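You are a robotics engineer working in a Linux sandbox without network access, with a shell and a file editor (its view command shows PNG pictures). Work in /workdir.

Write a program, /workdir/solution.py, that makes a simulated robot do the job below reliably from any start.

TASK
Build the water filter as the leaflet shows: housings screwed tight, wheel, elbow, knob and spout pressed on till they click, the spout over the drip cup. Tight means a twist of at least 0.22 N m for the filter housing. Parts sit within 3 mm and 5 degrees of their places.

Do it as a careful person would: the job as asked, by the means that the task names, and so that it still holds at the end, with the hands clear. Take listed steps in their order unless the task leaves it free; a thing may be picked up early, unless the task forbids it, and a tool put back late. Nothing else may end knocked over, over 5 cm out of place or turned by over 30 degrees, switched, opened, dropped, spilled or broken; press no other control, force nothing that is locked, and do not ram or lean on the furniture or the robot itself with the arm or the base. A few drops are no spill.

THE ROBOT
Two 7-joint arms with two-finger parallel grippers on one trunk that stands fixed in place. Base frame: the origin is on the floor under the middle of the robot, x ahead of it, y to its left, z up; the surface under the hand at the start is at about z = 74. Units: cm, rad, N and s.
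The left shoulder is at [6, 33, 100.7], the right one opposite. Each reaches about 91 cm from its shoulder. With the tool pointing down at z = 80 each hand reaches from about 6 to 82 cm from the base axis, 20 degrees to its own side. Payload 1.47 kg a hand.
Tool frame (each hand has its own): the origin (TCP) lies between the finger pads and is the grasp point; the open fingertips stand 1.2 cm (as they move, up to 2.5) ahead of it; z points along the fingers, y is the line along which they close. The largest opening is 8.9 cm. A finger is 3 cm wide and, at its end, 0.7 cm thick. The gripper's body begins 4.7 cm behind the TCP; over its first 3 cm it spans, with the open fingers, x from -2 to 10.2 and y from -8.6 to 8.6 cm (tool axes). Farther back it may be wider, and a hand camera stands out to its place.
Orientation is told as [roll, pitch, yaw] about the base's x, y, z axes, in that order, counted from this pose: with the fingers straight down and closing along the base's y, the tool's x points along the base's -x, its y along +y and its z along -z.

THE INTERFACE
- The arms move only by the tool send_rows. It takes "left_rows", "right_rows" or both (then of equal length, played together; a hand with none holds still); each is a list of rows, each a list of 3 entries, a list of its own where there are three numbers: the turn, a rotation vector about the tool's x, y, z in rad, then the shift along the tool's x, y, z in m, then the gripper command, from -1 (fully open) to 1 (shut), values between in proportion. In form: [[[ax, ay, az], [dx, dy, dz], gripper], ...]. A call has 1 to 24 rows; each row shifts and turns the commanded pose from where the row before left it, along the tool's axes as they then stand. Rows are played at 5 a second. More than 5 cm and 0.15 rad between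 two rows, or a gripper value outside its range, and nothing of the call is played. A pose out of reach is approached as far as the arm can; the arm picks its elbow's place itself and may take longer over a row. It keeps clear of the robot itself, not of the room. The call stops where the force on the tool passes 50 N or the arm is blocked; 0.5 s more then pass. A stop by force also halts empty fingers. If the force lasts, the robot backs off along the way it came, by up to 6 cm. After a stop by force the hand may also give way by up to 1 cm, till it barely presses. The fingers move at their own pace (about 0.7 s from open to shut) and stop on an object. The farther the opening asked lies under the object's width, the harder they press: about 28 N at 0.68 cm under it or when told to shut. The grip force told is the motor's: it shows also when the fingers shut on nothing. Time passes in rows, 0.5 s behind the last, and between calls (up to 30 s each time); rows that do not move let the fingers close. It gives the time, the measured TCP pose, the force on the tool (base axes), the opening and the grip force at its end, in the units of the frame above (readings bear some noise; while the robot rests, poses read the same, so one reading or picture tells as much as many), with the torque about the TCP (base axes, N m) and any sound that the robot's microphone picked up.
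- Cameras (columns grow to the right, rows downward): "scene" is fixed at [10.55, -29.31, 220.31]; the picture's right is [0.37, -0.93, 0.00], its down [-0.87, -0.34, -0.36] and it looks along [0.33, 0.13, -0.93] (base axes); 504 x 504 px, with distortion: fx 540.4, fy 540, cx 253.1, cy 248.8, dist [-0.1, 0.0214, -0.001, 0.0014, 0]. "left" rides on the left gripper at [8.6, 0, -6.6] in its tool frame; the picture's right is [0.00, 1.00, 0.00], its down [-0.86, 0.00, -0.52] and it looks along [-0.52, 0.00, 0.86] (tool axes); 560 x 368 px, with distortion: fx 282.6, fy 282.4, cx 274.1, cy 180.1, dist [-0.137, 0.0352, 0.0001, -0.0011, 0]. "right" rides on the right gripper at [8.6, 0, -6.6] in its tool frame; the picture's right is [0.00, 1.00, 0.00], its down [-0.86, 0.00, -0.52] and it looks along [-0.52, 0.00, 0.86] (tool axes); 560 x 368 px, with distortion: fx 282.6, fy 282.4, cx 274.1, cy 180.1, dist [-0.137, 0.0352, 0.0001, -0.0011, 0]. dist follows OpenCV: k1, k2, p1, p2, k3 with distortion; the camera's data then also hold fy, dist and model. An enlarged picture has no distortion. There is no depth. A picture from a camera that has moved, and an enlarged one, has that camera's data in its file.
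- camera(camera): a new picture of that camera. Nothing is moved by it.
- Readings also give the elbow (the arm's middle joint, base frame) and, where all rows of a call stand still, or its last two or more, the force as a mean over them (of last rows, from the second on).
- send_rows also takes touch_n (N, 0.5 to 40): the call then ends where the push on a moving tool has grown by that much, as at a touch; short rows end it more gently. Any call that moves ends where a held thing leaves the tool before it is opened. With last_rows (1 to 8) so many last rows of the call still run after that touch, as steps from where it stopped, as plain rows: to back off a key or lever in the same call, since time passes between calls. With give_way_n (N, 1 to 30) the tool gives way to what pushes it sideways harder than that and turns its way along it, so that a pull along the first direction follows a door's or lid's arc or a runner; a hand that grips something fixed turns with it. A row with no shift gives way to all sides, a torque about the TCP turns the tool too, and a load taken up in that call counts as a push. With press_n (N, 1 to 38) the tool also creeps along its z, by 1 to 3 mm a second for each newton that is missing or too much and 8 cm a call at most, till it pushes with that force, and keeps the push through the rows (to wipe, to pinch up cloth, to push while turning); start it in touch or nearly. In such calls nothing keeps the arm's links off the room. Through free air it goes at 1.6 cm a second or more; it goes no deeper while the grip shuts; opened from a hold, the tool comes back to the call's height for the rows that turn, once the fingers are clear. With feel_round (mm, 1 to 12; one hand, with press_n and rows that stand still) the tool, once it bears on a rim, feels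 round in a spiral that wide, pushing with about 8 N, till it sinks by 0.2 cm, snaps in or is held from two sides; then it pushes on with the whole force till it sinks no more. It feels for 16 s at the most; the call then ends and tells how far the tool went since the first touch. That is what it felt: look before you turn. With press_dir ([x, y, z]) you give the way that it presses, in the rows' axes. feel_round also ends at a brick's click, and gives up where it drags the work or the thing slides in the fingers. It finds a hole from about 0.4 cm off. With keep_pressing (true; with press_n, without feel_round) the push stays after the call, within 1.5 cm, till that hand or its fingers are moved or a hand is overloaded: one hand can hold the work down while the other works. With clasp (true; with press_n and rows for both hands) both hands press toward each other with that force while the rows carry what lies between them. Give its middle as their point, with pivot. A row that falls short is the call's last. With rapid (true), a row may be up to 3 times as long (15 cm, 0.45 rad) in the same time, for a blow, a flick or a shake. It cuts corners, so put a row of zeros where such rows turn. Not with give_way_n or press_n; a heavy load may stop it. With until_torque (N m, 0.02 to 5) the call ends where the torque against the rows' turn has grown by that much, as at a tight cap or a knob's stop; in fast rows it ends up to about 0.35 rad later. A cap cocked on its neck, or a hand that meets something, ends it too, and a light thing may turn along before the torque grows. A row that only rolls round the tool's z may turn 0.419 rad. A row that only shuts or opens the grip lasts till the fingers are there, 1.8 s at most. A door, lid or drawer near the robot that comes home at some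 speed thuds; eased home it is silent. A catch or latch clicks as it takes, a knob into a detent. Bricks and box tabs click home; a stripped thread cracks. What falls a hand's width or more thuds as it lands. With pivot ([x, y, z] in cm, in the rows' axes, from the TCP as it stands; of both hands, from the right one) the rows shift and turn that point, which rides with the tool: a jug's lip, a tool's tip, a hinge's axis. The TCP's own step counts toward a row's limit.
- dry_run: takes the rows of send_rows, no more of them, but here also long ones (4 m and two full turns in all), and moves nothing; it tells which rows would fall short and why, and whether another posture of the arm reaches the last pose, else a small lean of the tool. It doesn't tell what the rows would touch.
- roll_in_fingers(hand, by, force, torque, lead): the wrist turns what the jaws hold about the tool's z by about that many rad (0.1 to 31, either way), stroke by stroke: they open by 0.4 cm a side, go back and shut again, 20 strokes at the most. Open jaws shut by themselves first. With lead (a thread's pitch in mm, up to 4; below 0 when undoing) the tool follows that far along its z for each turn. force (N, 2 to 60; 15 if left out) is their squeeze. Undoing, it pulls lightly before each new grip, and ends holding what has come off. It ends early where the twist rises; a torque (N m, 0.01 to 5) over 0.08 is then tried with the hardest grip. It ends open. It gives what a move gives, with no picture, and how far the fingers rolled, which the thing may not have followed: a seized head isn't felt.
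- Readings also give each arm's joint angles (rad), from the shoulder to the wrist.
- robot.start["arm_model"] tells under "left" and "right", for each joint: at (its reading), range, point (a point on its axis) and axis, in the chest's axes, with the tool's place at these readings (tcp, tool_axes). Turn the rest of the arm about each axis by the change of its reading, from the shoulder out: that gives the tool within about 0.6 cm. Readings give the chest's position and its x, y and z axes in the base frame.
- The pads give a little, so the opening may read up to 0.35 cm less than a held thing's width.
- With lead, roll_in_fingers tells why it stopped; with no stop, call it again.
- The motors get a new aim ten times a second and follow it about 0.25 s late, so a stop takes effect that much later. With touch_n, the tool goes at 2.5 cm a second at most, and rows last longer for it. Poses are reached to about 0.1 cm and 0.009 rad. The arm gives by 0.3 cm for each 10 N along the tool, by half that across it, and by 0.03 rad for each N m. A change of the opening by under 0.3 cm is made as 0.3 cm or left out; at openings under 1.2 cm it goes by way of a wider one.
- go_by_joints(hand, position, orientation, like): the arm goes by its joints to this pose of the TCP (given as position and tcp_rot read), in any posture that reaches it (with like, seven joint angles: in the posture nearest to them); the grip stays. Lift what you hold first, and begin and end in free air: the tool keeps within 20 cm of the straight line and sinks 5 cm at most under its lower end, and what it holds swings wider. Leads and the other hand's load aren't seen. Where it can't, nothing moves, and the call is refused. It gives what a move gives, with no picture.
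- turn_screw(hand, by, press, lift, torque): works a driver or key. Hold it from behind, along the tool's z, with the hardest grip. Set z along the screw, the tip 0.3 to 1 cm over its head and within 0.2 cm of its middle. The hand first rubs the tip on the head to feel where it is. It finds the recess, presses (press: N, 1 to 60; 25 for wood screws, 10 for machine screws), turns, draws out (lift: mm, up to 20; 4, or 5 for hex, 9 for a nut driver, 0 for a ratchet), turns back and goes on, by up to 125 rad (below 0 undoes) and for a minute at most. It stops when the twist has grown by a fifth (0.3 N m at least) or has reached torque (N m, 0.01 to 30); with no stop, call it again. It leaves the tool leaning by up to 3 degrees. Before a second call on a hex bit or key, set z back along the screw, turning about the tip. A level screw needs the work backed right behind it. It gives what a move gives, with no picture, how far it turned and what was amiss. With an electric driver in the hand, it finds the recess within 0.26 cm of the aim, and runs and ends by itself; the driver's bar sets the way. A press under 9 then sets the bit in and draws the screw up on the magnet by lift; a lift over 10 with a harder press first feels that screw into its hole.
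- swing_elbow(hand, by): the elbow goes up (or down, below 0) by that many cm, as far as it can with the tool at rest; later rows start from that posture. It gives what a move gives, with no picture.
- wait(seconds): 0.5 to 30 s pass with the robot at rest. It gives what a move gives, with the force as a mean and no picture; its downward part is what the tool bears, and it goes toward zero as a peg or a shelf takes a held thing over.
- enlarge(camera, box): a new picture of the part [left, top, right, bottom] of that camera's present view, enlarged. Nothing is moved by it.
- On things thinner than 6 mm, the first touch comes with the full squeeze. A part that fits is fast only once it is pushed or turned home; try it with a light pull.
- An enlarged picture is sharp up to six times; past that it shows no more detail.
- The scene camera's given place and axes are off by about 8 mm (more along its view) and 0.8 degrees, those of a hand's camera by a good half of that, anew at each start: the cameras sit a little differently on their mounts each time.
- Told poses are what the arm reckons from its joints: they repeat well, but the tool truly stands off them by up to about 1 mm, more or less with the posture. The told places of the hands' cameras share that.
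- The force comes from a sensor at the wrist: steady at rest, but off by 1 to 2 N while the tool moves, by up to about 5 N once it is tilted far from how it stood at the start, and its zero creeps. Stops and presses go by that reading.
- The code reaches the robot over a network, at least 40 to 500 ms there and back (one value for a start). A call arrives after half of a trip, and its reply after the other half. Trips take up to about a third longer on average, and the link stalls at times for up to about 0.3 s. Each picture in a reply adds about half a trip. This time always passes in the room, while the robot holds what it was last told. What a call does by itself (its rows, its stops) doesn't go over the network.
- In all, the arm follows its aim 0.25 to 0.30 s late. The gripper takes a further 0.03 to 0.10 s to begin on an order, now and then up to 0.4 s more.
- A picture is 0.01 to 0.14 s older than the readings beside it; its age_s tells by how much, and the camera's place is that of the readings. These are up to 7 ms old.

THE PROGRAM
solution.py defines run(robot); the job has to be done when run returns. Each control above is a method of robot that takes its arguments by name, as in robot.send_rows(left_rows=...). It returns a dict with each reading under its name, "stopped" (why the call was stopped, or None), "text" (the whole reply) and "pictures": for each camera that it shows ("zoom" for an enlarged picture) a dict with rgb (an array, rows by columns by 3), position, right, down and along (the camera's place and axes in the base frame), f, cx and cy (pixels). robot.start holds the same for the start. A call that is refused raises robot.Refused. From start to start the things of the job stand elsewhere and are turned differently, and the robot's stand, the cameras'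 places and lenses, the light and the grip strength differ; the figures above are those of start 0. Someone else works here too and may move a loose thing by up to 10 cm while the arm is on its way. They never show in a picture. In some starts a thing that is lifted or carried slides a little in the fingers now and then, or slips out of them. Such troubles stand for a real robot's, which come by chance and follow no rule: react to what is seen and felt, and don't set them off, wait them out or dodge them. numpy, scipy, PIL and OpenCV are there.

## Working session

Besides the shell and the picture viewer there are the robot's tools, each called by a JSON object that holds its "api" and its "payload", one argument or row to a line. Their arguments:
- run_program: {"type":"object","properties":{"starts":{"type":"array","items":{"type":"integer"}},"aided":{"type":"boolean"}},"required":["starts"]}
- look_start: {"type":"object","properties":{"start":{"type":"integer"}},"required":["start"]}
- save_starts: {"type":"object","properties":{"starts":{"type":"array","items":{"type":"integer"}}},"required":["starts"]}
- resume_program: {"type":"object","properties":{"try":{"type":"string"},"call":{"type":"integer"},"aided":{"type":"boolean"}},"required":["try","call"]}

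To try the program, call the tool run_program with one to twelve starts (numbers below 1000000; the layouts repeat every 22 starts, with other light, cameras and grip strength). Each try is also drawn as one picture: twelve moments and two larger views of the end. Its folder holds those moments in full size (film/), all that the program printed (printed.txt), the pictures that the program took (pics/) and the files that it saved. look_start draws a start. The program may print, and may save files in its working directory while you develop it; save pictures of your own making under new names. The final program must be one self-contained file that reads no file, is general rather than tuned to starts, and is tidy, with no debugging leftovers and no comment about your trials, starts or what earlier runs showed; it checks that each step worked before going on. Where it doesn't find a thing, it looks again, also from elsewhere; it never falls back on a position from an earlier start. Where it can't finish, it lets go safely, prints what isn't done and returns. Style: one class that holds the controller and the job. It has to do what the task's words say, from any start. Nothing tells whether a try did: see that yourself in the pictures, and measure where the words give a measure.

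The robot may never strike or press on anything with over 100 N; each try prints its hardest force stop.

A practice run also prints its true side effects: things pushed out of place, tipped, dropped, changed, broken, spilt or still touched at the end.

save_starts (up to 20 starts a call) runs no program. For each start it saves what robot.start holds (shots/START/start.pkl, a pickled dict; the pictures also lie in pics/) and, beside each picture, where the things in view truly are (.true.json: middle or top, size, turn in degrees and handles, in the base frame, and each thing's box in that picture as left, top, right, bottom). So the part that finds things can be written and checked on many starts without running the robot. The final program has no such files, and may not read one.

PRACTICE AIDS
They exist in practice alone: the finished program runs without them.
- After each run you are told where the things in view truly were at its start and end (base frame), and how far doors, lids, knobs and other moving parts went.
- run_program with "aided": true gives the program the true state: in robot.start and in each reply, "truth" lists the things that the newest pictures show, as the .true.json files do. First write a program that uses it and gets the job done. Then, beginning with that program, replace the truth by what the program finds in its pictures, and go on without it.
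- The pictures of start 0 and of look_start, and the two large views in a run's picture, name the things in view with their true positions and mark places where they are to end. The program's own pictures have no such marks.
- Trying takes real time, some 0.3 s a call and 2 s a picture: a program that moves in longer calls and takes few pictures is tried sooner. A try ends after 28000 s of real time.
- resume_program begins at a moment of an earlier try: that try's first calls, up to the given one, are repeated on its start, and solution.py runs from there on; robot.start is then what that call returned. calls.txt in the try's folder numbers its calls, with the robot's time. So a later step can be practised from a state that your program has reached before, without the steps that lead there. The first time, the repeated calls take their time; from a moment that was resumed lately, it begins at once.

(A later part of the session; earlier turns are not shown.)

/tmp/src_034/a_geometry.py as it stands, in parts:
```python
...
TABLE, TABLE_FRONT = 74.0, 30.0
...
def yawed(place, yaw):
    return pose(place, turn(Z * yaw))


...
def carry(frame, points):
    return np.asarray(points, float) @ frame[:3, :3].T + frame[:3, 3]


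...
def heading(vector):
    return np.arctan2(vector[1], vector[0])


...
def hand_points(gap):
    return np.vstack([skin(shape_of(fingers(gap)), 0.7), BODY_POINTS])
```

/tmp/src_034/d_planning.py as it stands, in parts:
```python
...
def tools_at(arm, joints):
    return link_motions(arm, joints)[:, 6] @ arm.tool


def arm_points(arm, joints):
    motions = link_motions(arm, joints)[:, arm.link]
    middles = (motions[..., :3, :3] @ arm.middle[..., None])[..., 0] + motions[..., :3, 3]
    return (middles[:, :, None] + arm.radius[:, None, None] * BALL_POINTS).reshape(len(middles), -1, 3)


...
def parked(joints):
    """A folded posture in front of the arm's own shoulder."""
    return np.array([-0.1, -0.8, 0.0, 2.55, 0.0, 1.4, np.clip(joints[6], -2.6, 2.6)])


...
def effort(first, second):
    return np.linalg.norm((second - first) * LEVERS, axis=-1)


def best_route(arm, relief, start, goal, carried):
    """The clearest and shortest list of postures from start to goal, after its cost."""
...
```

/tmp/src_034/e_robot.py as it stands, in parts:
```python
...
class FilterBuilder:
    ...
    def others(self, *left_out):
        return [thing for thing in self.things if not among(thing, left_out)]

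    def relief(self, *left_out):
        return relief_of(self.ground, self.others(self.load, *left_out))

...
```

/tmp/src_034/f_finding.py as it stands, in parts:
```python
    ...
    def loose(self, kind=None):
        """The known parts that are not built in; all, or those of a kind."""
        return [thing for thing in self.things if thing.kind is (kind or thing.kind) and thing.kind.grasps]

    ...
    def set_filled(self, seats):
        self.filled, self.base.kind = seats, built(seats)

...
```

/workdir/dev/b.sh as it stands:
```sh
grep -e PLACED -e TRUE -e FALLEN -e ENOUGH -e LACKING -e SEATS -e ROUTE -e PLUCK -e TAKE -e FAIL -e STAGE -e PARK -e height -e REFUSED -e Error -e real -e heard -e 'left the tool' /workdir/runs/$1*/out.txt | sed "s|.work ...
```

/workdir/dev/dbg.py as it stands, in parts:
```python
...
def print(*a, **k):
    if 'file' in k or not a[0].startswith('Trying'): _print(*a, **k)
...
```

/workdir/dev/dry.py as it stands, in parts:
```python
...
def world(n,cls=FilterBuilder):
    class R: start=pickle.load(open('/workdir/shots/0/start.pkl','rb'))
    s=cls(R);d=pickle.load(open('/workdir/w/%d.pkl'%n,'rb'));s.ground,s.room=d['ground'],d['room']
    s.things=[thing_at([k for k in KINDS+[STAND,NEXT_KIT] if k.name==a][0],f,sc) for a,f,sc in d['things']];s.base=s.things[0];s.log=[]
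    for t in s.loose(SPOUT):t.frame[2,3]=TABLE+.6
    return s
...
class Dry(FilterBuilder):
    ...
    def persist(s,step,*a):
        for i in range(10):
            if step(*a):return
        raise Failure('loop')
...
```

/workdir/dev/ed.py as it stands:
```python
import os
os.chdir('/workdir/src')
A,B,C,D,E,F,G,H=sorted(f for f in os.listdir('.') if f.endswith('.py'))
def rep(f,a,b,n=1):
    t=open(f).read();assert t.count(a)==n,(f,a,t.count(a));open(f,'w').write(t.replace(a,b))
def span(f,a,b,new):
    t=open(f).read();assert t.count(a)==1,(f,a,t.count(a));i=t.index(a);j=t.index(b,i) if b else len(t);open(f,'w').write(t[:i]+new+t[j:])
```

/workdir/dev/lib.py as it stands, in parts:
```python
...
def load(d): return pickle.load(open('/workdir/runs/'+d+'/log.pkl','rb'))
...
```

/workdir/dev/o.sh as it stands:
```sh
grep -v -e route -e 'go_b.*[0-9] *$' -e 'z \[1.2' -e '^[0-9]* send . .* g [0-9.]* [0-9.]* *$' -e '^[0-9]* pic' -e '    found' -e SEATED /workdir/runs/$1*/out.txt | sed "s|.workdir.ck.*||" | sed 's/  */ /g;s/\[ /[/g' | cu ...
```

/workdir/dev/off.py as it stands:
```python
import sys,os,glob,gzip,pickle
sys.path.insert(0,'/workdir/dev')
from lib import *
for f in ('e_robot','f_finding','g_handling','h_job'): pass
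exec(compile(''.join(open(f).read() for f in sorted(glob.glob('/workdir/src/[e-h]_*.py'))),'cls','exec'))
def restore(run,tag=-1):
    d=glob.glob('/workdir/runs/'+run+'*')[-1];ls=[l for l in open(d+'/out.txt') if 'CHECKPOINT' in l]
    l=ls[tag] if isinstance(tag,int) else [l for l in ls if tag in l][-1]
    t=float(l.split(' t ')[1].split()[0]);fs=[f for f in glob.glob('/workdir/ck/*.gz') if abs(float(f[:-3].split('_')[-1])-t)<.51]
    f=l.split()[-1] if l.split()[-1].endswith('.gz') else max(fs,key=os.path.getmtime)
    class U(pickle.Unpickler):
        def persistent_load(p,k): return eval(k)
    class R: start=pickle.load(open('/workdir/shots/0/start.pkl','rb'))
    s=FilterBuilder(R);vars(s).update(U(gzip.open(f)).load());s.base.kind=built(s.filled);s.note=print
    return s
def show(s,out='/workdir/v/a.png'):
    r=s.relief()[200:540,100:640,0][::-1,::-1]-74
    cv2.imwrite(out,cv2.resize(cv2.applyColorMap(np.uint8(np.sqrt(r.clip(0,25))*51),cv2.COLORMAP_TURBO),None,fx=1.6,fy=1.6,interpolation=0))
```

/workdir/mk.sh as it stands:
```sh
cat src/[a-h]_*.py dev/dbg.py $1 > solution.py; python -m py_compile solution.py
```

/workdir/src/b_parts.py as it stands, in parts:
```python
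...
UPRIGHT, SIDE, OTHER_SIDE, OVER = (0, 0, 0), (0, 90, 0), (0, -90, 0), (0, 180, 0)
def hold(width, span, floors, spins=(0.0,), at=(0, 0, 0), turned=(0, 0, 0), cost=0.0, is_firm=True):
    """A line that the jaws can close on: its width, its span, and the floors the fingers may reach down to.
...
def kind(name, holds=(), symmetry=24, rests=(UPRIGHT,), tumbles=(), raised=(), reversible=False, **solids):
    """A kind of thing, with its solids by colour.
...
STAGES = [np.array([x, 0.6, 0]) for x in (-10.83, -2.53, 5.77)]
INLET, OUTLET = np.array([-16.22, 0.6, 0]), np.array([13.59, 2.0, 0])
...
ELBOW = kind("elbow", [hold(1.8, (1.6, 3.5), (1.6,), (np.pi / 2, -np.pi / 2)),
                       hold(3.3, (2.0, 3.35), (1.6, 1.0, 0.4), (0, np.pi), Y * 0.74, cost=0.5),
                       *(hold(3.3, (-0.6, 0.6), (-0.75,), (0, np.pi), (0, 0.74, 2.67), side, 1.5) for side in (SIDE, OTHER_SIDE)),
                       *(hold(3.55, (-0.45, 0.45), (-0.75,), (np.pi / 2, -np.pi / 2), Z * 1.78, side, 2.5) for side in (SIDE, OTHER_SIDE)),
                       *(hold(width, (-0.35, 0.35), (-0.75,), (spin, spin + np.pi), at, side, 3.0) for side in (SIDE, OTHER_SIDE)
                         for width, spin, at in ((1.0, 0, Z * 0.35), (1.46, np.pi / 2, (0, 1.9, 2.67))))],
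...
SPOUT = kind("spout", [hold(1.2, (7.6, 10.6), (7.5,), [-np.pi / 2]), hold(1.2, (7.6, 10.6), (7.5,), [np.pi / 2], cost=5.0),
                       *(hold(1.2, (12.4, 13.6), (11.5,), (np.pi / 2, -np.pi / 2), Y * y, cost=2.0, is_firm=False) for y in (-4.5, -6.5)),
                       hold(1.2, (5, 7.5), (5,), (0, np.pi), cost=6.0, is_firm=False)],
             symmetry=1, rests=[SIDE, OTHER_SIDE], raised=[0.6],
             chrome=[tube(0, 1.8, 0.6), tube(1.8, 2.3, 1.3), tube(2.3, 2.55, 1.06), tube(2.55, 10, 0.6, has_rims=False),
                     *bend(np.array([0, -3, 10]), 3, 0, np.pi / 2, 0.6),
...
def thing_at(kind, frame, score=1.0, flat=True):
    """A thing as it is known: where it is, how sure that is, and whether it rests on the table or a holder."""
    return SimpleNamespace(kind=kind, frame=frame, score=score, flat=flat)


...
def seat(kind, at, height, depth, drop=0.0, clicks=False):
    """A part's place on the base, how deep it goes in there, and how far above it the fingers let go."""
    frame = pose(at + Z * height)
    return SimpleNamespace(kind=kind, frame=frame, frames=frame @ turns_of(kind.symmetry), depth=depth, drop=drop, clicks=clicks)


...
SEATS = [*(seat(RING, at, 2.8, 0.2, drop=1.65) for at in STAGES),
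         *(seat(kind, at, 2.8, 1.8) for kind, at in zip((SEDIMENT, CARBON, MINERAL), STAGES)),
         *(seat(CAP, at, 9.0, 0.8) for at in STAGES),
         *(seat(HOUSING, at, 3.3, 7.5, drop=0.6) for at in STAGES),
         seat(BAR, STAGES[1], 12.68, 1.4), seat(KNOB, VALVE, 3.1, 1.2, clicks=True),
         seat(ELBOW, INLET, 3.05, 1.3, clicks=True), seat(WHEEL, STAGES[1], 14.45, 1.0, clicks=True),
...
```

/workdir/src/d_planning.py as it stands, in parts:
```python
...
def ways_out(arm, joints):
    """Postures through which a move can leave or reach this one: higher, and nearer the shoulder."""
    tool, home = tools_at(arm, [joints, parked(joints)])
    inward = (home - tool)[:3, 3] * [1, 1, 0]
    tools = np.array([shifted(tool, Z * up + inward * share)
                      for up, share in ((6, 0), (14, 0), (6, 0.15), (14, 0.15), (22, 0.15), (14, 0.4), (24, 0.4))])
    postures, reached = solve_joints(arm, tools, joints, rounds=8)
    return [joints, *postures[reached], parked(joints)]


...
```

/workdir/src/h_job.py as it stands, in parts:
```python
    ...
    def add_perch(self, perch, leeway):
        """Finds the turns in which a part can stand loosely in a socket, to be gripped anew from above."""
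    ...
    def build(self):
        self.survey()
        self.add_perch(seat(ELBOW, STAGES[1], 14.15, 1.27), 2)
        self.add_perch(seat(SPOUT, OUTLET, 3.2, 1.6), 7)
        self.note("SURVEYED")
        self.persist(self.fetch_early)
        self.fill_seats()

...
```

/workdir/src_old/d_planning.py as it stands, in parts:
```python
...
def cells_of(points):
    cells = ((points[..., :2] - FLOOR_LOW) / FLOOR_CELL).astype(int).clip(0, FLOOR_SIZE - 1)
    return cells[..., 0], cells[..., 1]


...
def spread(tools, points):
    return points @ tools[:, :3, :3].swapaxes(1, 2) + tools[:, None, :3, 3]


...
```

```bash
cd /workdir/dev; cat > t29.py <<'E'
from dry import *
cases=[]
class R(Dry):
    def take(s,m):
        cases.append((s.n,m.thing.kind.name,m.hand,s.relief(),m.joints,hand_points(min(m.grasp.width+2,8.9))[::2],s.arms[m.hand]));super().take(m)
        n,k,h,rel,j,car,arm=cases[-1]
        if best_route(arm,rel,parked(j),j,car)[0]<330:cases.pop()
for n in eval(sys.argv[1]):
    s=world(n,R);s.n=n
    try:s.build()
    except Failure:pass
pickle.dump(cases,open('/tmp/routes%s.pkl'%sys.argv[2],'wb'));print(len(cases))
E
export OMP_NUM_THREADS=1; (python t29.py "[24,26,28,29,30]" a & python t29.py "[34,38,39,41,27]" b; wait)
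cat > t30.py <<'E'
from dry import *
import off
cases=sum((pickle.load(open('/tmp/routes%s.pkl'%c,'rb')) for c in 'ab'),[])
for n,k,h,rel,j,car,arm in cases:
    t=time.time();c,r=best_route(arm,rel,parked(j),j,car);print(n,k,h,round(c),len({tuple(a) for a in r}),'%.1fs'%(time.time()-t),j.round(2))
E
python t30.py
```

```text
13
9
24 cartridge cap right 588 3 0.1s [ 0.41  0.54 -0.6   1.8   0.04  0.85 -1.71]
24 spout right 14530 4 0.1s [ 0.26  0.77 -0.6   1.07  0.41  1.41 -1.86]
24 spout right 9348 4 0.1s [ 0.38  0.56 -0.6   1.61  0.28  0.83  0.22]
26 spout right 14554 4 0.1s [ 0.26  0.77 -0.6   1.08  0.41  1.41 -1.85]
26 wheel right 350 3 0.1s [ 0.05  1.24 -0.    0.53 -0.53  1.43  1.71]
26 spout collar right 12810 3 0.1s [ 0.44  0.16 -0.6   2.41 -0.9   0.28  1.49]
26 spout right 12823 4 0.1s [ 0.36  0.58 -0.6   1.58  0.29  0.84  0.22]
28 spout right 14555 4 0.1s [ 0.26  0.78 -0.6   1.06  0.41  1.41 -1.82]
28 spout right 12808 4 0.1s [ 0.36  0.58 -0.6   1.57  0.28  0.85  0.25]
29 cartridge cap right 604 3 0.1s [ 0.41  0.55 -0.6   1.78  0.05  0.86 -1.72]
29 spout right 15034 4 0.1s [ 0.36  0.58 -0.6   1.58  0.33  0.84  0.08]
30 drip cup right 469 3 0.2s [ 0.26  1.25 -0.6   0.85  1.27  0.56 -0.93]
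30 spout right 13062 3 0.1s [ 0.38  0.5  -0.6   1.69  0.29  0.79  0.11]
34 spout right 15757 4 0.1s [ 0.24  0.8  -0.6   1.02  0.42  1.43 -1.82]
34 elbow right 19784 4 0.1s [ 0.16  1.13 -0.6   0.83  0.78  1.15 -0.96]
34 spout right 15059 4 0.1s [ 0.35  0.6  -0.6   1.54  0.29  0.86  0.25]
38 spout right 13195 4 0.1s [ 0.27  0.76 -0.6   1.09  0.4   1.4  -1.83]
38 spout right 15255 3 0.1s [ 0.33  0.54 -0.6   1.6   0.78  0.72 -0.9 ]
38 spout collar right 3033 4 0.2s [ 0.16  1.26 -0.6   0.76  1.43  0.98 -1.44]
38 spout right 1785 3 0.1s [ 0.38  0.58 -0.6   1.57  0.23  0.86 -2.72]
41 spout right 16333 4 0.1s [ 0.35  0.57 -0.6   1.58  0.3   0.84  0.19]
27 elbow right 2776 4 0.2s [ 0.34  0.73 -0.6   1.52  0.15  1.04 -1.47]
```

```bash
cd /workdir/dev; python - <<'E'
from ed import *
rep(D,'''    return [joints, *postures[reached], parked(joints)]
''','''    unswivelled = [joints * (1, 1, 0, 1, 1, 1, 1) - (0, lift, 0, 0, 0, 0, 0) for lift in (0.3, 0.6)]
    return [joints, *postures[reached], *unswivelled, parked(joints)]
''')
rep(D,'"""Postures through which a move can leave or reach this one: higher, and nearer the shoulder."""','"""Postures through which a move can leave or reach this one: higher, nearer the shoulder, or with the elbow upright."""')
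E
python t30.py
```

```text
24 cartridge cap right 126 3 0.1s [ 0.41  0.54 -0.6   1.8   0.04  0.85 -1.71]
24 spout right 153 3 0.1s [ 0.26  0.77 -0.6   1.07  0.41  1.41 -1.86]
24 spout right 166 3 0.2s [ 0.38  0.56 -0.6   1.61  0.28  0.83  0.22]
26 spout right 152 3 0.1s [ 0.26  0.77 -0.6   1.08  0.41  1.41 -1.85]
26 wheel right 325 4 0.2s [ 0.05  1.24 -0.    0.53 -0.53  1.43  1.71]
26 spout collar right 121 3 0.1s [ 0.44  0.16 -0.6   2.41 -0.9   0.28  1.49]
26 spout right 142 3 0.1s [ 0.36  0.58 -0.6   1.58  0.29  0.84  0.22]
28 spout right 153 3 0.1s [ 0.26  0.78 -0.6   1.06  0.41  1.41 -1.82]
28 spout right 168 3 0.2s [ 0.36  0.58 -0.6   1.57  0.28  0.85  0.25]
29 cartridge cap right 137 3 0.1s [ 0.41  0.55 -0.6   1.78  0.05  0.86 -1.72]
29 spout right 142 3 0.1s [ 0.36  0.58 -0.6   1.58  0.33  0.84  0.08]
30 drip cup right 469 3 0.3s [ 0.26  1.25 -0.6   0.85  1.27  0.56 -0.93]
30 spout right 167 3 0.2s [ 0.38  0.5  -0.6   1.69  0.29  0.79  0.11]
34 spout right 155 3 0.1s [ 0.24  0.8  -0.6   1.02  0.42  1.43 -1.82]
34 elbow right 335 3 0.3s [ 0.16  1.13 -0.6   0.83  0.78  1.15 -0.96]
34 spout right 169 3 0.2s [ 0.35  0.6  -0.6   1.54  0.29  0.86  0.25]
38 spout right 151 3 0.1s [ 0.27  0.76 -0.6   1.09  0.4   1.4  -1.83]
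38 spout right 172 3 0.2s [ 0.33  0.54 -0.6   1.6   0.78  0.72 -0.9 ]
38 spout collar right 3033 4 0.3s [ 0.16  1.26 -0.6   0.76  1.43  0.98 -1.44]
38 spout right 133 3 0.1s [ 0.38  0.58 -0.6   1.57  0.23  0.86 -2.72]
41 spout right 172 3 0.2s [ 0.35  0.57 -0.6   1.58  0.3   0.84  0.19]
27 elbow right 1409 3 0.2s [ 0.34  0.73 -0.6   1.52  0.15  1.04 -1.47]
```

```bash
cd /workdir/dev; cat >> t30.py <<'E'
    if c>1000:
        for a,b in zip(r,r[1:]):
            st=np.linspace(a,b,int(effort(a,b)/2.5)+2)[1:]
            for nm,P,ab in (('hand',spread(tools_at(arm,st),car),1.5),('arm',arm_points(arm,st),2)):
                P=P.reshape(-1,3);hh=rel[cells_of(P)][:,0];bad=hh+ab>P[:,2]
                if bad.any():print('   ',nm,tools_at(arm,b)[0][:3,3],np.c_[P,hh][bad][::max(1,bad.sum()//3)].round(1).tolist())
E
python t30.py | grep -B1 '^   '; sed -i 's/^\(BLOCKED = .*\)$/\1/' ../src/d_planning.py; sh o.sh 034_start28 230 | grep -B8 -A6 "fingers met"
```

```text
38 spout collar right 3033 4 0.3s [ 0.16  1.26 -0.6   0.76  1.43  0.98 -1.44]
    hand [ 87.934 -28.748  84.065] [[87.3, -24.4, 83.6, 93.0]]
--
27 elbow right 1409 3 0.2s [ 0.34  0.73 -0.6   1.52  0.15  1.04 -1.47]
    hand [ 65.751 -44.934  83.911] [[71.6, -39.0, 87.2, 85.7], [71.8, -38.4, 87.1, 86.9]]
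 lenses [0.09 -0.11 -0.79 -0.08 -0.02 -0.14] [0.07 -0.32 -0.02 0.06 0.06 0.03]
 lenses [0.07 -0.1 -0.8 -0.04 0.02 -0.11] [0.05 -0.33 0.01 0.02 0.12 0.04]
 SURVEYED
 CHECKPOINT SURVEYED call 43 t 99.4 
 STAGE top bar 1.8 [39. -13. 74.25]
 TAKE top bar left cost 1.7 lean 15 w 2.56 [73.9 3.85 74. ]
 refit top bar [0.04 -0.11 0. ] 0.82
51 send l {'touch_n': 6} p [73.56 3.83 78.83] F [0.6 0.1 1.9] M [-0.04 0.04 0.01] g 5.0 0.0 stopped in row 6 (left hand): TOUCH
 FAILURE the fingers met something on their way to the top bar
 FALLEN top bar [75.57 1.26 74.75] tilt 0.0 0.82 flat True reach 3
 TRUE ([73.9, 3.8, 75.4], 0) ([75.5, 1.3, 75.4], 0)
 refit base [-0.01 -0.03 0. ] 0.77
 refit sealing ring [0.15 -0.35 0. ] 0.77
 refit sealing ring [-0.13 -0.03 0. ] 0.86
 refit cartridge cap [-0.08 -0.17 0. ] 0.7
```

```bash
cd /workdir; sh dev/b.sh 034_start22 200 | awk '/TAKE filter housing/{f=1} f' | head -48; sh dev/b.sh 034_start39 200 | grep -B4 -A6 -e "elbow did not come" -e "base is not"
```

```text
 TAKE filter housing right cost 2.4 lean 60 w 5.5 [71.07 19.84 76.75]
REFUSED go_by_joints go_by_joints was refused (it found no way there; nothing moved)
 height [-0.06 -0.02 0.06]
 PLACED filter housing [-10.78 0.62 3.84] tilt 0.1 yaw 30.0 0.66
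 TRUE [-10.74 0.51 9.3 ] z [3.9 14.7] tilt 0 yaw 210.0
 TAKE filter housing left cost 0.6 lean 0 w 5.5 [66.16 -3.05 77.84]
 PLACED filter housing [-10.81 0.56 3.09] tilt 1.1 yaw -0.0 0.65
 TRUE [-10.74 0.51 8.7 ] z [3.3 14.1] tilt 0 yaw 197.0
 TAKE filter housing left cost 4.1 lean 60 w 5.5 [75.52 11.17 76.75]
 height [-0.03 0.13 0.04]
 PLACED filter housing [-2.45 0.59 3.88] tilt 0.2 yaw 0.0 0.65
 TRUE [-2.52 0.54 9.3 ] z [3.9 14.7] tilt 0 yaw 180.0
 TAKE filter housing right cost 0.0 lean 0 w 5.5 [66.74 -11.37 77.88]
 PLACED filter housing [-2.47 0.65 3.12] tilt 0.9 yaw -0.0 0.59
 TRUE [-2.52 0.54 8.7 ] z [3.3 14.1] tilt 0 yaw 171.0
 TAKE filter housing left cost 6.4 lean 33 w 5.5 [86.27 22.7 76.75]
 FAILURE the filter housing is not where it should be
 FALLEN filter housing [87.99 16.91 76.66] tilt 91.0 0.51 flat False reach 3
 TRUE ([66.7, -11.4, 86.3], 1) ([66.2, -3.1, 82.7], 0) ([66.8, -11.3, 82.7], 0)
 TAKE filter housing left cost 3.7 lean 46 w 5.5 [91.32 13.01 76.85]
 FAILURE the fingers did not close on the filter housing
 FALLEN filter housing [89.69 15.11 76.75] tilt 90.0 0.76 flat True reach 14
 TRUE ([66.2, -3.1, 82.7], 0) ([66.8, -11.3, 82.7], 0) ([89.6, 15.2, 76.7], 90)
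 FALLEN filter housing [89.67 15.16 76.75] tilt 90.0 0.78 flat True reach 3
 TRUE ([89.6, 15.2, 76.7], 90) ([66.2, -3.1, 82.7], 0) ([66.8, -11.3, 82.7], 0)
 TAKE filter housing left cost 3.8 lean 45 w 5.5 [93.2 11.23 76.75]
REFUSED go_by_joints go_by_joints was refused (it found no way there; nothing moved)
 height [-0.06 -0.04 0.02]
 PLACED filter housing [5.68 0.65 3.68] tilt 0.7 yaw -180.0 0.76
 TRUE [5.8 0.56 9.3 ] z [3.9 14.7] tilt 0 yaw 333.0
 TAKE filter housing right cost 0.1 lean 1 w 5.5 [67.4 -19.48 77.68]
 PLACED filter housing [5.79 0.59 3.18] tilt 0.2 yaw -0.0 0.53
 TAKE top bar left cost 1.0 lean 15 w 2.56 [39.01 4.01 74. ]
 height [0.02 0.04 -0.01]
 PLACED top bar [-2.51 0.6 12.64] tilt 0.2 yaw 180.0 0.78
 TRUE [-2.41 0.63 14.1 ] z [12.7 15.5] tilt 0 yaw 0.0
 TAKE knob right cost 1.4 lean 0 w 2.34 [75.99 -30.65 74. ]
 height [0.03 -0.01 0.19]
462 send r {'press_n': 22} p [64.86 -30.1 79.93] F [-6.5 -0.3 20.5] M [-0.05 0.29 0.03] g 2.37 27.8 heard: snap heard: snap
 PLACED knob [15.99 -2.78 3.08] tilt 0.3 yaw -120.0 0.68
 TAKE elbow right cost 11.0 lean 15 w 3.3 [47.39 -34.25 74.89]
 height [0.01 0.01 0.14]
 PLACED elbow [-2.51 0.5 14.3 ] tilt 0.3 yaw 4.2 0.54
 TAKE elbow left cost 2.6 lean 30 w 3.3 [66.61 -11.34 88.3 ]
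 height [0.05 0.01 0.22]
503 send l {'press_n': 22} p [66.49 2.97 81.73] F [-12.2 3.8 22.7] M [0.23 0.32 -0.06] g 3.28 27.8 heard: snap heard: snap
 PLACED elbow [-16.15 0.57 3.04] tilt 0.7 yaw 1.2 0.86
 TAKE wheel right cost 0.1 lean 0 w 3.2 [63. -39.11 74. ]
461 send r {'press_n': 16} p [61.97 -24.61 80.12] F [-6.6 -1.5 13.6] M [-0.18 0.21 0.04] g 2.37 23.4 heard: snap heard: snap
 PLACED knob [16.02 -2.78 3.13] tilt 0.4 yaw 165.0 0.72
 TAKE elbow right cost 10.4 lean 15 w 3.3 [54.6 -31.06 74.89]
472 send r {'touch_n': 15} p [56.83 -34.32 81.81] F [-0.2 0.2 0.3] M [-0.09 -0.03 0.02] g 0.0 17.4 stopped in row 4 (right hand): the held thing left the tool
 FAILURE the elbow did not come up
 FALLEN elbow [60.33 -39.29 74.9 ] tilt 90.0 0.53 flat True reach 14
 TRUE
 FALLEN elbow [60.33 -39.33 74.9 ] tilt 90.0 0.65 flat True reach 3
 TRUE
 TAKE elbow right cost 10.4 lean 0 w 3.3 [62.55 -39.94 74.9 ]
 height [0.1 -0.03 0.5 ]
 height 0.5006040696397065
 height [0.13 -0.01 0.53]
 height 0.5061407026645242
 FAILURE the base is not where it should be
 height [-0.05 -0.05 0.17]
 TAKE elbow left cost 9.0 lean 0 w 3.3 [41.84 -0.48 74.9 ]
 height [0.03 -0.03 0.08]
 PLACED elbow [-2.49 0.64 14.23] tilt 0.6 yaw 75.0 0.76
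 TAKE elbow left cost 2.8 lean 15 w 3.3 [65.54 -5.91 88.23]
REFUSED go_by_joints go_by_joints was refused (it found no way there; nothing moved)
```

```bash
cd /workdir/dev; cat > t31.py <<'E'
from dry import *
rng=np.random.default_rng(int(sys.argv[2]))
for n in eval(sys.argv[1]):
    s=world(n,Dry)
    s.add_perch(seat(ELBOW, STAGES[1], 14.15, 1.27), 2);s.add_perch(seat(SPOUT, OUTLET, 3.2, 1.6), 7)
    fixed=s.others(*s.loose())
    for k in range(4):
        s.set_filled(SEATS[:-1]);s.things=list(fixed);s.log=[];s.fast=[];rel=s.relief()
        while True:
            f=yawed((rng.uniform(45,80),rng.uniform(-45,-10),TABLE),rng.uniform(0,7))@SPOUT.rests[rng.integers(2)]
            if (rel[cells_of(carry(f,SPOUT.shape.skin))][:,0]<TABLE+.1).all():break
        s.things.append(thing_at(SPOUT,f));t=time.time()
        try:s.persist(s.advance)
        except Failure as e:s.log.append('FAIL %s'%e)
        print(n,'%.0fs'%(time.time()-t),f[:2,3].round(),round(np.degrees(heading(f[:3,2]))),*s.log,flush=True)
E
export OMP_NUM_THREADS=1; (python t31.py "[22,24,27]" 0 >/tmp/w1 & python t31.py "[30,33,39]" 1 >/tmp/w2; wait); cat /tmp/w1 /tmp/w2
```

```text
22 0s [ 45. -15.] -167 WEAKspouR17/15 spouR0/0
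22 0s [ 55. -30.] -169 WEAKspouR17/15 spouR0/0
22 0s [ 49. -22.] -100 WEAKspouR16/30 spouR0/0
22 0s [ 58. -10.] -147 WEAKspouR15/60 spouR0/0
24 0s [ 50. -20.] -149 WEAKspouR17/15 spouR0/0
24 0s [ 53. -23.] -146 WEAKspouR16/30 spouR0/0
24 4s [ 47. -33.] -120 WEAKspouR11/0>(48,8,t90) WEAKspouR15/60 spouR0/0
24 0s [ 49. -19.] -168 WEAKspouR17/15 spouR0/0
27 0s [ 64. -30.] -167 WEAKspouR17/30 spouL0/0
27 0s [ 47. -33.] -7 WEAKspouR16/30 spouL0/0
27 1s [ 65. -36.] -83 FAIL no hand can get at the spout
27 0s [ 65. -35.] 166 WEAKspouR16/30 spouL0/0
30 0s [ 63. -12.] -122 WEAKspouR16/60 spouL0/0
30 0s [ 56. -30.] 152 WEAKspouR16/60 spouL0/0
30 0s [ 59. -26.] -169 WEAKspouR16/60 spouL0/0
30 0s [ 64. -33.] 136 WEAKspouR16/60 spouL0/0
33 0s [ 52. -36.] -59 WEAKspouR16/0 spouL0/0
33 0s [ 55. -28.] -147 WEAKspouR16/60 spouL0/0
33 0s [ 51. -11.] -153 WEAKspouL15/60 spouL0/0
33 0s [ 66. -36.] 157 WEAKspouR16/15 spouL0/0
39 0s [ 50. -28.] 179 WEAKspouR17/15 spouR0/0
39 0s [ 58. -34.] -83 WEAKspouR17/0 spouR0/0
39 0s [ 51. -31.] -178 WEAKspouR17/15 spouR0/0
39 5s [ 60. -41.] -106 WEAKspouR18/0>(45,-9,t90) WEAKspouR15/60 spouR0/0
```

```bash
cd /workdir/dev; python - <<'E'
from ed import *
rep(B,'''                       hold(1.2, (5, 7.5), (5,), (0, np.pi), cost=6.0, is_firm=False)],''','''                       hold(1.2, (5, 7.5), (5,), (0, np.pi), cost=6.0, is_firm=False),
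                       *(hold(1.2, (-0.3, 0.4), (-0.45,), (spin, spin + np.pi), at, side, 9.0, False) for side in (SIDE, OTHER_SIDE)
                         for spin, at in ((np.pi / 2, (0, -5.2, 13)), (0, (0, -10.5, 9.4)), (0, Z * 9)))],''')
E
export OMP_NUM_THREADS=1; (python t31.py "[22,24,27]" 0 >/tmp/w1 & python t31.py "[26,28,41]" 1 >/tmp/w2; wait); cat /tmp/w1 /tmp/w2
```

```text
22 0s [ 45. -15.] -167 WEAKspouR17/15 spouR0/0
22 0s [ 55. -30.] -169 WEAKspouR17/15 spouR0/0
22 0s [ 49. -22.] -100 WEAKspouR16/15 spouR0/0
22 0s [ 58. -10.] -147 WEAKspouR15/60 spouR0/0
24 0s [ 50. -20.] -149 WEAKspouR17/0 spouR0/0
24 0s [ 53. -23.] -146 WEAKspouR16/15 spouR0/0
24 5s [ 47. -33.] -120 WEAKspouR11/0>(48,8,t90) WEAKspouR15/60 spouR0/0
24 0s [ 49. -19.] -168 WEAKspouR17/0 spouR0/0
27 0s [ 64. -30.] -167 WEAKspouR16/0 spouL0/0
27 0s [ 47. -33.] -7 WEAKspouR16/15 spouL0/0
27 5s [ 65. -36.] -83 WEAKspouR12/15>(45,7,t90) WEAKspouL15/60 spouL0/0
27 0s [ 65. -35.] 166 WEAKspouR16/0 spouL0/0
26 0s [ 56. -30.] 152 WEAKspouR16/60 spouR0/0
26 0s [ 59. -26.] -169 WEAKspouR15/60 spouR0/0
26 0s [ 64. -33.] 136 WEAKspouR16/15 spouR0/0
26 0s [ 55. -28.] -147 WEAKspouR16/15 spouR0/0
28 0s [ 51. -11.] -153 WEAKspouL15/60 spouR0/0
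28 7s [ 77. -44.] 32 WEAKspouR10/15>(36,4,t90) WEAKspouR15/60 spouR0/0
28 0s [ 47. -23.] -18 WEAKspouR16/15 spouR0/0
28 0s [ 66. -36.] 157 WEAKspouR16/60 spouR0/0
41 0s [ 50. -28.] 179 WEAKspouR17/0 spouR0/0
41 4s [ 58. -34.] -83 WEAKspouR10/0>(45,-9,t90) WEAKspouR15/60 spouR0/0
41 0s [ 51. -31.] -178 WEAKspouR17/0 spouR0/0
41 4s [ 75. -23.] -35 WEAKspouR18/45>(36,-4,t90) WEAKspouL15/60 spouR0/0
```

```bash
cd /workdir; rm -f ck/*; sh mk.sh dev/x0.py; rm -rf /tmp/src_035; cp -r src /tmp/src_035
```

```text
(no output)
```

{"api": "run_program", "payload": {
  "starts": [26,27,39,29,30,31,32,33],
  "aided": true
}}

```text
start 26: the program ran to its end; ended at 1223 s after 558 calls; force stops 0; side effects: none; picture: runs/035_start26/film.png
truly, at the start (base frame, cm): water filter base middle [62.6, -3.3, 76.4], turned -90.0 degrees; sealing ring middle [56.6, 37.1, 75.4], turned 112.0 degrees; sediment cartridge middle [48.6, 21.8, 77.5], turned 25.0 degrees; cartridge cap middle [42.9, -22.6, 75.1], turned 18.0 degrees; sealing ring middle [59.4, 30.1, 75.4], turned 112.0 degrees; carbon cartridge middle [42.3, 12.5, 77.5], turned 78.0 degrees; cartridge cap middle [62.6, -32.6, 75.1], turned -172.0 degrees; sealing ring middle [62.1, 23.1, 75.4], turned 112.0 degrees; mineral cartridge middle [73.0, 24.5, 77.5], turned -175.0 degrees; cartridge cap middle [37.8, -42.3, 75.1], turned -89.0 degrees; top bar middle [74.7, -5.8, 75.4], turned -86.0 degrees; spout collar middle [55.7, -42.0, 75.0], turned -35.0 degrees; drip cup middle [55.2, -32.4, 75.1], turned -81.0 degrees; drip grid middle [46.8, -36.2, 75.3], turned -136.0 degrees; filter housing middle [82.9, 23.5, 76.7], turned -5.0 degrees; filter housing middle [78.8, 35.7, 76.7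], turned 22.0 degrees
truly, at the end (base frame, cm): water filter base middle [62.6, -3.1, 76.4], turned -89.0 degrees; sealing ring middle [66.7, 7.7, 77.0], turned -21.0 degrees; sediment cartridge middle [66.6, 7.7, 80.3], turned -93.0 degrees; cartridge cap middle [66.6, 7.8, 84.1], turned -146.0 degrees; sealing ring middle [66.7, -8.9, 77.0], turned 173.0 degrees; carbon cartridge middle [66.7, -0.6, 80.3], turned -27.0 degrees; sealing ring middle [66.7, -0.6, 77.0], turned -53.0 degrees; mineral cartridge middle [66.7, -8.9, 80.3], turned -176.0 degrees; top bar middle [66.6, -0.6, 88.1], turned -89.0 degrees; spout collar middle [68.2, -16.6, 77.8], turned 130.0 degrees; drip cup middle [57.8, -16.8, 75.9], turned -96.0 degrees; drip grid middle [57.8, -16.8, 76.5], turned 179.0 degrees; filter housing middle [66.7, -8.9, 82.7], turned 76.0 degrees; filter housing middle [66.7, -0.6, 82.7], turned 77.0 degrees; filter housing middle [66.6, 7.7, 82.7], turned 79.0 degrees; month wheel middle [66.6, -0.6, 89.6], turned -24.0 degrees
The water filter is built.

start 27: the program ran to its end; ended at 1408 s after 560 calls; force stops 0; side effects: none; picture: runs/035_start27/film.png
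truly, at the start (base frame, cm): water filter base middle [48.1, 0.7, 76.4], turned 176.0 degrees; sealing ring middle [55.5, 31.5, 75.4], turned 90.0 degrees; sediment cartridge middle [41.5, 26.2, 77.5], turned -103.0 degrees; cartridge cap middle [47.4, -17.8, 75.1], turned -156.0 degrees; sealing ring middle [55.5, 24.0, 75.4], turned 90.0 degrees; carbon cartridge middle [46.8, 17.0, 77.5], turned 91.0 degrees; cartridge cap middle [52.0, -32.7, 75.1], turned -168.0 degrees; sealing ring middle [55.5, 16.5, 75.4], turned 90.0 degrees; mineral cartridge middle [62.9, 21.1, 77.5], turned 116.0 degrees; cartridge cap middle [64.0, -21.5, 75.1], turned 43.0 degrees; top bar middle [73.4, -5.8, 75.4], turned -92.0 degrees; spout collar middle [35.4, -34.8, 75.0], turned 66.0 degrees; drip cup middle [85.1, -33.4, 75.1], turned -178.0 degrees; drip grid middle [63.0, -37.2, 75.3], turned -55.0 degrees; filter housing middle [66.7, 33.7, 76.7], turned -96.0 degrees; filter housing middle [89.0, 29.1, 76.7], turned -88.0 degrees
truly, at the end (base frame, cm): water filter base middle [48.0, 0.7, 76.4], turned 176.0 degrees; sealing ring middle [58.6, -4.0, 77.0], turned -139.0 degrees; sediment cartridge middle [58.6, -4.1, 80.3], turned 44.0 degrees; sealing ring middle [50.3, -3.6, 77.0], turned -123.0 degrees; carbon cartridge middle [50.3, -3.6, 80.3], turned -107.0 degrees; cartridge cap middle [42.0, -3.1, 84.1], turned -37.0 degrees; sealing ring middle [42.0, -3.1, 77.0], turned -110.0 degrees; mineral cartridge middle [42.1, -3.1, 80.3], turned -97.0 degrees; cartridge cap middle [50.3, -3.5, 84.1], turned 144.0 degrees; top bar middle [50.3, -3.6, 88.1], turned -4.0 degrees; spout collar middle [34.1, -4.0, 77.8], turned 153.0 degrees; drip cup middle [34.8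, 6.4, 75.9], turned 60.0 degrees; drip grid middle [34.8, 6.4, 76.5], turned -134.0 degrees; filter housing middle [50.3, -3.5, 82.7], turned 74.0 degrees; filter housing middle [42.0, -3.0, 82.7], turned -131.0 degrees; filter housing middle [58.6, -4.0, 82.7], turned 168.0 degrees
The water filter is built.

start 39: the program ran to its end; ended at 1006 s after 462 calls; force stops 0; side effects: none; picture: runs/035_start39/film.png
truly, at the start (base frame, cm): water filter base middle [61.4, -8.5, 76.4], turned -90.0 degrees; sealing ring middle [46.6, 30.4, 75.4], turned 86.0 degrees; sediment cartridge middle [79.4, 18.1, 77.5], turned -137.0 degrees; cartridge cap middle [45.6, -31.2, 75.1], turned 41.0 degrees; sealing ring middle [46.0, 23.0, 75.4], turned 86.0 degrees; carbon cartridge middle [62.0, 14.4, 77.5], turned 9.0 degrees; cartridge cap middle [46.3, -42.1, 75.1], turned 129.0 degrees; sealing ring middle [45.4, 15.5, 75.4], turned 86.0 degrees; mineral cartridge middle [35.5, 26.6, 77.5], turned -94.0 degrees; cartridge cap middle [64.1, -49.0, 75.1], turned -51.0 degrees; top bar middle [74.0, -17.6, 75.4], turned -92.0 degrees; spout collar middle [37.1, -13.6, 75.0], turned -167.0 degrees; drip cup middle [46.2, -9.0, 75.1], turned -58.0 degrees; drip grid middle [53.9, -43.7, 75.3], turned 101.0 degrees; filter housing middle [80.4, 10.1, 76.7], turned -172.0 degrees; filter housing middle [85.8, 31.8, 76.7], turned -95.0 degrees
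truly, at the end (base frame, cm): water filter base middle [61.3, -8.5, 76.4], turned -90.0 degrees; sealing ring middle [65.5, -5.9, 77.0], turned 37.0 degrees; sediment cartridge middle [65.5, 2.4, 80.3], turned 148.0 degrees; sealing ring middle [65.4, -14.3, 77.0], turned -34.0 degrees; carbon cartridge middle [65.5, -5.9, 80.3], turned 119.0 degrees; sealing ring middle [65.4, 2.3, 77.0], turned -62.0 degrees; mineral cartridge middle [65.5, -14.2, 80.3], turned 86.0 degrees; cartridge cap middle [65.5, -14.2, 84.1], turned -52.0 degrees; top bar middle [74.0, -17.6, 75.4], turned -92.0 degrees; spout collar middle [37.1, -13.6, 75.0], turned -167.0 degrees; drip cup middle [46.2, -9.0, 75.1], turned -58.0 degrees; drip grid middle [53.9, -43.7, 75.3], turned 101.0 degrees; filter housing middle [65.5, -6.0, 82.7], turned 80.0 degrees; filter housing middle [97.3, 26.0, 76.7], turned -180.0 degrees; filter housing middle [65.5, 2.3, 82.7], turned 66.0 degrees; month wheel middle [80.6, -43.2, 75.1], turned 119.0 degrees

start 29: the program ran to its end; ended at 1694 s after 721 calls; force stops 0; side effects: wf spout is still touched; picture: runs/035_start29/film.png
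truly, at the start (base frame, cm): water filter base middle [62.1, -5.0, 76.4], turned -92.0 degrees; sealing ring middle [51.4, 39.5, 75.4], turned 89.0 degrees; sediment cartridge middle [91.3, 37.0, 77.5], turned 66.0 degrees; cartridge cap middle [60.0, -27.7, 75.1], turned 77.0 degrees; sealing ring middle [51.2, 32.0, 75.4], turned 89.0 degrees; carbon cartridge middle [76.3, 29.3, 77.5], turned 89.0 degrees; cartridge cap middle [48.0, -45.2, 75.1], turned 84.0 degrees; sealing ring middle [51.1, 24.5, 75.4], turned 89.0 degrees; mineral cartridge middle [69.2, 33.6, 77.5], turned -155.0 degrees; cartridge cap middle [63.1, -44.2, 75.1], turned -47.0 degrees; top bar middle [74.9, -4.8, 75.4], turned -89.0 degrees; spout collar middle [46.5, -13.6, 75.0], turned -136.0 degrees; drip cup middle [55.6, -35.8, 75.1], turned 84.0 degrees; drip grid middle [39.5, -36.4, 75.3], turned 8.0 degrees; filter housing middle [86.3, 26.1, 76.7], turned -141.0 degrees; filter housing middle [39.9, 8.2, 76.7], turned -134.0 degrees
truly, at the end (base frame, cm): water filter base middle [61.9, -4.9, 76.4], turned -92.0 degrees; sealing ring middle [66.5, 5.7, 77.0], turned -49.0 degrees; sediment cartridge middle [66.4, 5.8, 80.3], turned -20.0 degrees; sealing ring middle [65.7, -10.9, 77.0], turned -138.0 degrees; cartridge cap middle [65.8, -10.9, 84.1], turned -99.0 degrees; sealing ring middle [66.1, -2.5, 77.0], turned 24.0 degrees; mineral cartridge middle [65.8, -10.9, 80.3], turned -85.0 degrees; top bar middle [66.1, -2.5, 88.1], turned -92.0 degrees; spout collar middle [66.9, -18.7, 77.8], turned 88.0 degrees; drip cup middle [56.4, -18.4, 75.9], turned 69.0 degrees; drip grid middle [56.4, -18.4, 76.5], turned 69.0 degrees; filter housing middle [65.8, -10.9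, 82.7], turned -151.0 degrees; filter housing middle [66.1, -2.6, 82.7], turned 81.0 degrees; filter housing middle [66.4, 5.7, 82.7], turned -48.0 degrees; month wheel middle [66.1, -2.5, 89.6], turned 9.0 degrees; inlet elbow middle [67.4, 11.1, 78.9], turned -92.0 degrees

start 30: the program ran to its end; ended at 1303 s after 587 calls; force stops 0; side effects: none; picture: runs/035_start30/film.png
truly, at the start (base frame, cm): water filter base middle [51.7, 0.5, 76.4], turned -1.0 degrees; sealing ring middle [51.0, 37.9, 75.4], turned 102.0 degrees; sediment cartridge middle [87.4, 35.4, 77.5], turned -33.0 degrees; cartridge cap middle [56.6, -38.4, 75.1], turned 8.0 degrees; sealing ring middle [52.7, 30.5, 75.4], turned 102.0 degrees; carbon cartridge middle [64.1, 20.7, 77.5], turned -116.0 degrees; cartridge cap middle [83.1, -33.7, 75.1], turned 87.0 degrees; sealing ring middle [54.3, 23.2, 75.4], turned 102.0 degrees; mineral cartridge middle [61.6, 14.6, 77.5], turned -112.0 degrees; cartridge cap middle [38.3, -41.9, 75.1], turned -94.0 degrees; top bar middle [73.4, -1.3, 75.4], turned -91.0 degrees; spout collar middle [58.6, -15.3, 75.0], turned 12.0 degrees; drip cup middle [91.2, -31.6, 75.1], turned 79.0 degrees; drip grid middle [46.6, -20.8, 75.3], turned -127.0 degrees; filter housing middle [39.4, 24.9, 76.7], turned 141.0 degrees; filter housing middle [63.1, 35.0, 76.7], turned -111.0 degrees
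truly, at the end (base frame, cm): water filter base middle [51.6, 0.6, 76.4], turned -2.0 degrees; sealing ring middle [40.9, 5.0, 77.0], turned 61.0 degrees; sediment cartridge middle [41.0, 5.0, 80.3], turned 176.0 degrees; cartridge cap middle [40.9, 5.1, 84.1], turned -24.0 degrees; sealing ring middle [57.5, 4.6, 77.0], turned 72.0 degrees; carbon cartridge middle [49.2, 4.8, 80.3], turned -163.0 degrees; cartridge cap middle [49.2, 4.8, 84.1], turned -95.0 degrees; sealing ring middle [49.2, 4.7, 77.0], turned 46.0 degrees; mineral cartridge middle [57.6, 4.5, 80.3], turned -114.0 degrees; cartridge cap middle [57.6, 4.6, 84.1], turned 39.0 degrees; top bar middle [49.3, 4.8, 88.1], turned 178.0 degrees; spout collar middle [65.5, 5.8, 77.8], turned -125.0 degrees; drip cup middle [65.2, -4.7, 75.9], turned 138.0 degrees; drip grid middle [65.2, -4.6, 76.5], turned -113.0 degrees; filter housing middle [41.0, 5.0, 82.7], turned 22.0 degrees; filter housing middle [57.6, 4.5, 82.7], turned 52.0 degrees
The water filter is built.

start 31: the program ran to its end; ended at 1338 s after 559 calls; force stops 0; side effects: none; picture: runs/035_start31/film.png
truly, at the start (base frame, cm): water filter base middle [60.7, -3.5, 76.4], turned -92.0 degrees; sealing ring middle [56.0, 36.4, 75.4], turned 103.0 degrees; sediment cartridge middle [49.0, 31.8, 77.5], turned 105.0 degrees; cartridge cap middle [80.7, -32.6, 75.1], turned -126.0 degrees; sealing ring middle [57.7, 29.1, 75.4], turned 103.0 degrees; carbon cartridge middle [41.9, 6.4, 77.5], turned 17.0 degrees; cartridge cap middle [55.5, -26.7, 75.1], turned 142.0 degrees; sealing ring middle [59.3, 21.8, 75.4], turned 103.0 degrees; mineral cartridge middle [46.5, 16.0, 77.5], turned -50.0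 degrees; cartridge cap middle [60.7, -35.4, 75.1], turned 100.0 degrees; top bar middle [75.8, -5.2, 75.4], turned -92.0 degrees; spout collar middle [44.3, -3.5, 75.0], turned -20.0 degrees; drip cup middle [33.6, -22.0, 75.1], turned -12.0 degrees; drip grid middle [42.8, -35.8, 75.3], turned 92.0 degrees; filter housing middle [69.8, 24.6, 76.7], turned -133.0 degrees; filter housing middle [74.6, 36.7, 76.7], turned 159.0 degrees
truly, at the end (base frame, cm): water filter base middle [60.7, -3.5, 76.4], turned -92.0 degrees; sealing ring middle [65.0, -1.2, 77.0], turned -34.0 degrees; sediment cartridge middle [65.3, 7.1, 80.3], turned -18.0 degrees; sealing ring middle [64.6, -9.4, 77.0], turned 88.0 degrees; carbon cartridge middle [65.0, -1.2, 80.3], turned -75.0 degrees; sealing ring middle [65.3, 7.1, 77.0], turned -61.0 degrees; mineral cartridge middle [64.7, -9.5, 80.3], turned -8.0 degrees; cartridge cap middle [65.4, 7.1, 84.1], turned 98.0 degrees; top bar middle [65.0, -1.1, 88.1], turned -92.0 degrees; spout collar middle [65.7, -17.3, 77.8], turned 111.0 degrees; drip cup middle [55.4, -16.9, 75.9], turned -45.0 degrees; drip grid middle [55.4, -16.8, 76.5], turned 30.0 degrees; filter housing middle [65.3, 7.1, 82.7], turned 57.0 degrees; filter housing middle [64.9, -1.2, 82.7], turned 178.0 degrees; filter housing middle [64.6, -9.5, 82.7], turned 125.0 degrees; month wheel middle [65.0, -1.1, 89.6], turned 114.0 degrees
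The water filter is built.

start 32: the program ran to its end; ended at 1533 s after 681 calls; force stops 0; side effects: none; picture: runs/035_start32/film.png
truly, at the start (base frame, cm): water filter base middle [49.5, 1.7, 76.4], turned -172.0 degrees; sealing ring middle [60.8, 31.5, 75.4], turned 68.0 degrees; sediment cartridge middle [74.0, 9.2, 77.5], turned 4.0 degrees; cartridge cap middle [66.0, -13.3, 75.1], turned -150.0 degrees; sealing ring middle [58.0, 24.6, 75.4], turned 68.0 degrees; carbon cartridge middle [72.2, 36.3, 77.5], turned 15.0 degrees; cartridge cap middle [84.1, -33.6, 75.1], turned -143.0 degrees; sealing ring middle [55.3, 17.6, 75.4], turned 68.0 degrees; mineral cartridge middle [45.7, 22.9, 77.5], turned -135.0 degrees; cartridge cap middle [90.3, -43.3, 75.1], turned -47.0 degrees; top bar middle [74.7, -6.6, 75.4], turned -77.0 degrees; spout collar middle [53.0, -17.5, 75.0], turned -96.0 degrees; drip cup middle [48.0, -43.1, 75.1], turned 97.0 degrees; drip grid middle [56.2, -36.9, 75.3], turned -166.0 degrees; filter housing middle [43.1, 34.8, 76.7], turned 115.0 degrees; filter housing middle [74.9, 25.1, 76.7], turned 83.0 degrees
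truly, at the end (base frame, cm): water filter base middle [49.4, 1.8, 76.4], turned -172.0 degrees; sealing ring middle [52.4, -2.1, 77.0], turned -150.0 degrees; sediment cartridge middle [60.7, -0.9, 80.3], turned 101.0 degrees; cartridge cap middle [60.6, -0.9, 84.1], turned -66.0 degrees; sealing ring middle [60.6, -0.8, 77.0], turned -149.0 degrees; carbon cartridge middle [52.5, -2.0, 80.3], turned 127.0 degrees; cartridge cap middle [52.4, -1.9, 84.1], turned -150.0 degrees; sealing ring middle [44.2, -3.1, 77.0], turned -136.0 degrees; mineral cartridge middle [44.3, -3.1, 80.3], turned 23.0 degrees; top bar middle [52.5, -1.9, 88.1], turned 8.0 degrees; spout collar middle [36.7, -5.6, 77.8], turned -45.0 degrees; drip cup middle [35.3, 4.8, 75.9], turned 120.0 degrees; drip grid middle [35.3, 4.8, 76.5], turned 67.0 degrees; filter housing middle [60.7, -0.8, 82.7], turned 41.0 degrees; filter housing middle [52.4, -2.0, 82.7], turned 172.0 degrees; filter housing middle [44.2, -3.1, 82.7], turned 171.0 degrees
The water filter is built.

start 33: the program ran to its end; ended at 1305 s after 610 calls; force stops 0; side effects: none; picture: runs/035_start33/film.png
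truly, at the start (base frame, cm): water filter base middle [62.6, -8.4, 76.4], turned 97.0 degrees; sealing ring middle [43.1, 30.2, 75.4], turned 107.0 degrees; sediment cartridge middle [75.1, 17.9, 77.5], turned -129.0 degrees; cartridge cap middle [35.5, -16.4, 75.1], turned -32.0 degrees; sealing ring middle [45.2, 23.0, 75.4], turned 107.0 degrees; carbon cartridge middle [40.0, -7.5, 77.5], turned 85.0 degrees; cartridge cap middle [64.3, -34.3, 75.1], turned -21.0 degrees; sealing ring middle [47.4, 15.9, 75.4], turned 107.0 degrees; mineral cartridge middle [61.8, 36.2, 77.5], turned 175.0 degrees; cartridge cap middle [58.0, -46.0, 75.1], turned -35.0 degrees; top bar middle [75.4, -8.5, 75.4], turned -90.0 degrees; spout collar middle [83.7, -44.3, 75.0], turned 168.0 degrees; drip cup middle [55.4, -36.5, 75.1], turned -167.0 degrees; drip grid middle [46.9, -42.1, 75.3], turned -126.0 degrees; filter housing middle [88.3, 29.2, 76.7], turned 145.0 degrees; filter housing middle [65.1, 22.7, 76.7], turned 79.0 degrees
truly, at the end (base frame, cm): water filter base middle [62.5, -8.3, 76.4], turned 96.0 degrees; sealing ring middle [58.6, -11.3, 77.0], turned -69.0 degrees; sediment cartridge middle [59.5, -19.5, 80.3], turned -123.0 degrees; sealing ring middle [57.7, -3.0, 77.0], turned 174.0 degrees; carbon cartridge middle [58.6, -11.3, 80.3], turned -178.0 degrees; sealing ring middle [59.4, -19.5, 77.0], turned 114.0 degrees; mineral cartridge middle [57.8, -3.1, 80.3], turned 106.0 degrees; cartridge cap middle [59.5, -19.5, 84.1], turned -149.0 degrees; top bar middle [58.6, -11.3, 88.1], turned -84.0 degrees; spout collar middle [55.6, 4.7, 77.8], turned 68.0 degrees; drip cup middle [65.9, 5.8, 75.9], turned -12.0 degrees; drip grid middle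 [66.0, 5.8, 76.5], turned -165.0 degrees; filter housing middle [57.8, -3.0, 82.7], turned 124.0 degrees; filter housing middle [59.5, -19.5, 82.7], turned 70.0 degrees; filter housing middle [58.6, -11.3, 82.7], turned 87.0 degrees; month wheel middle [58.6, -11.3, 89.6], turned -129.0 degrees
The water filter is built.
```

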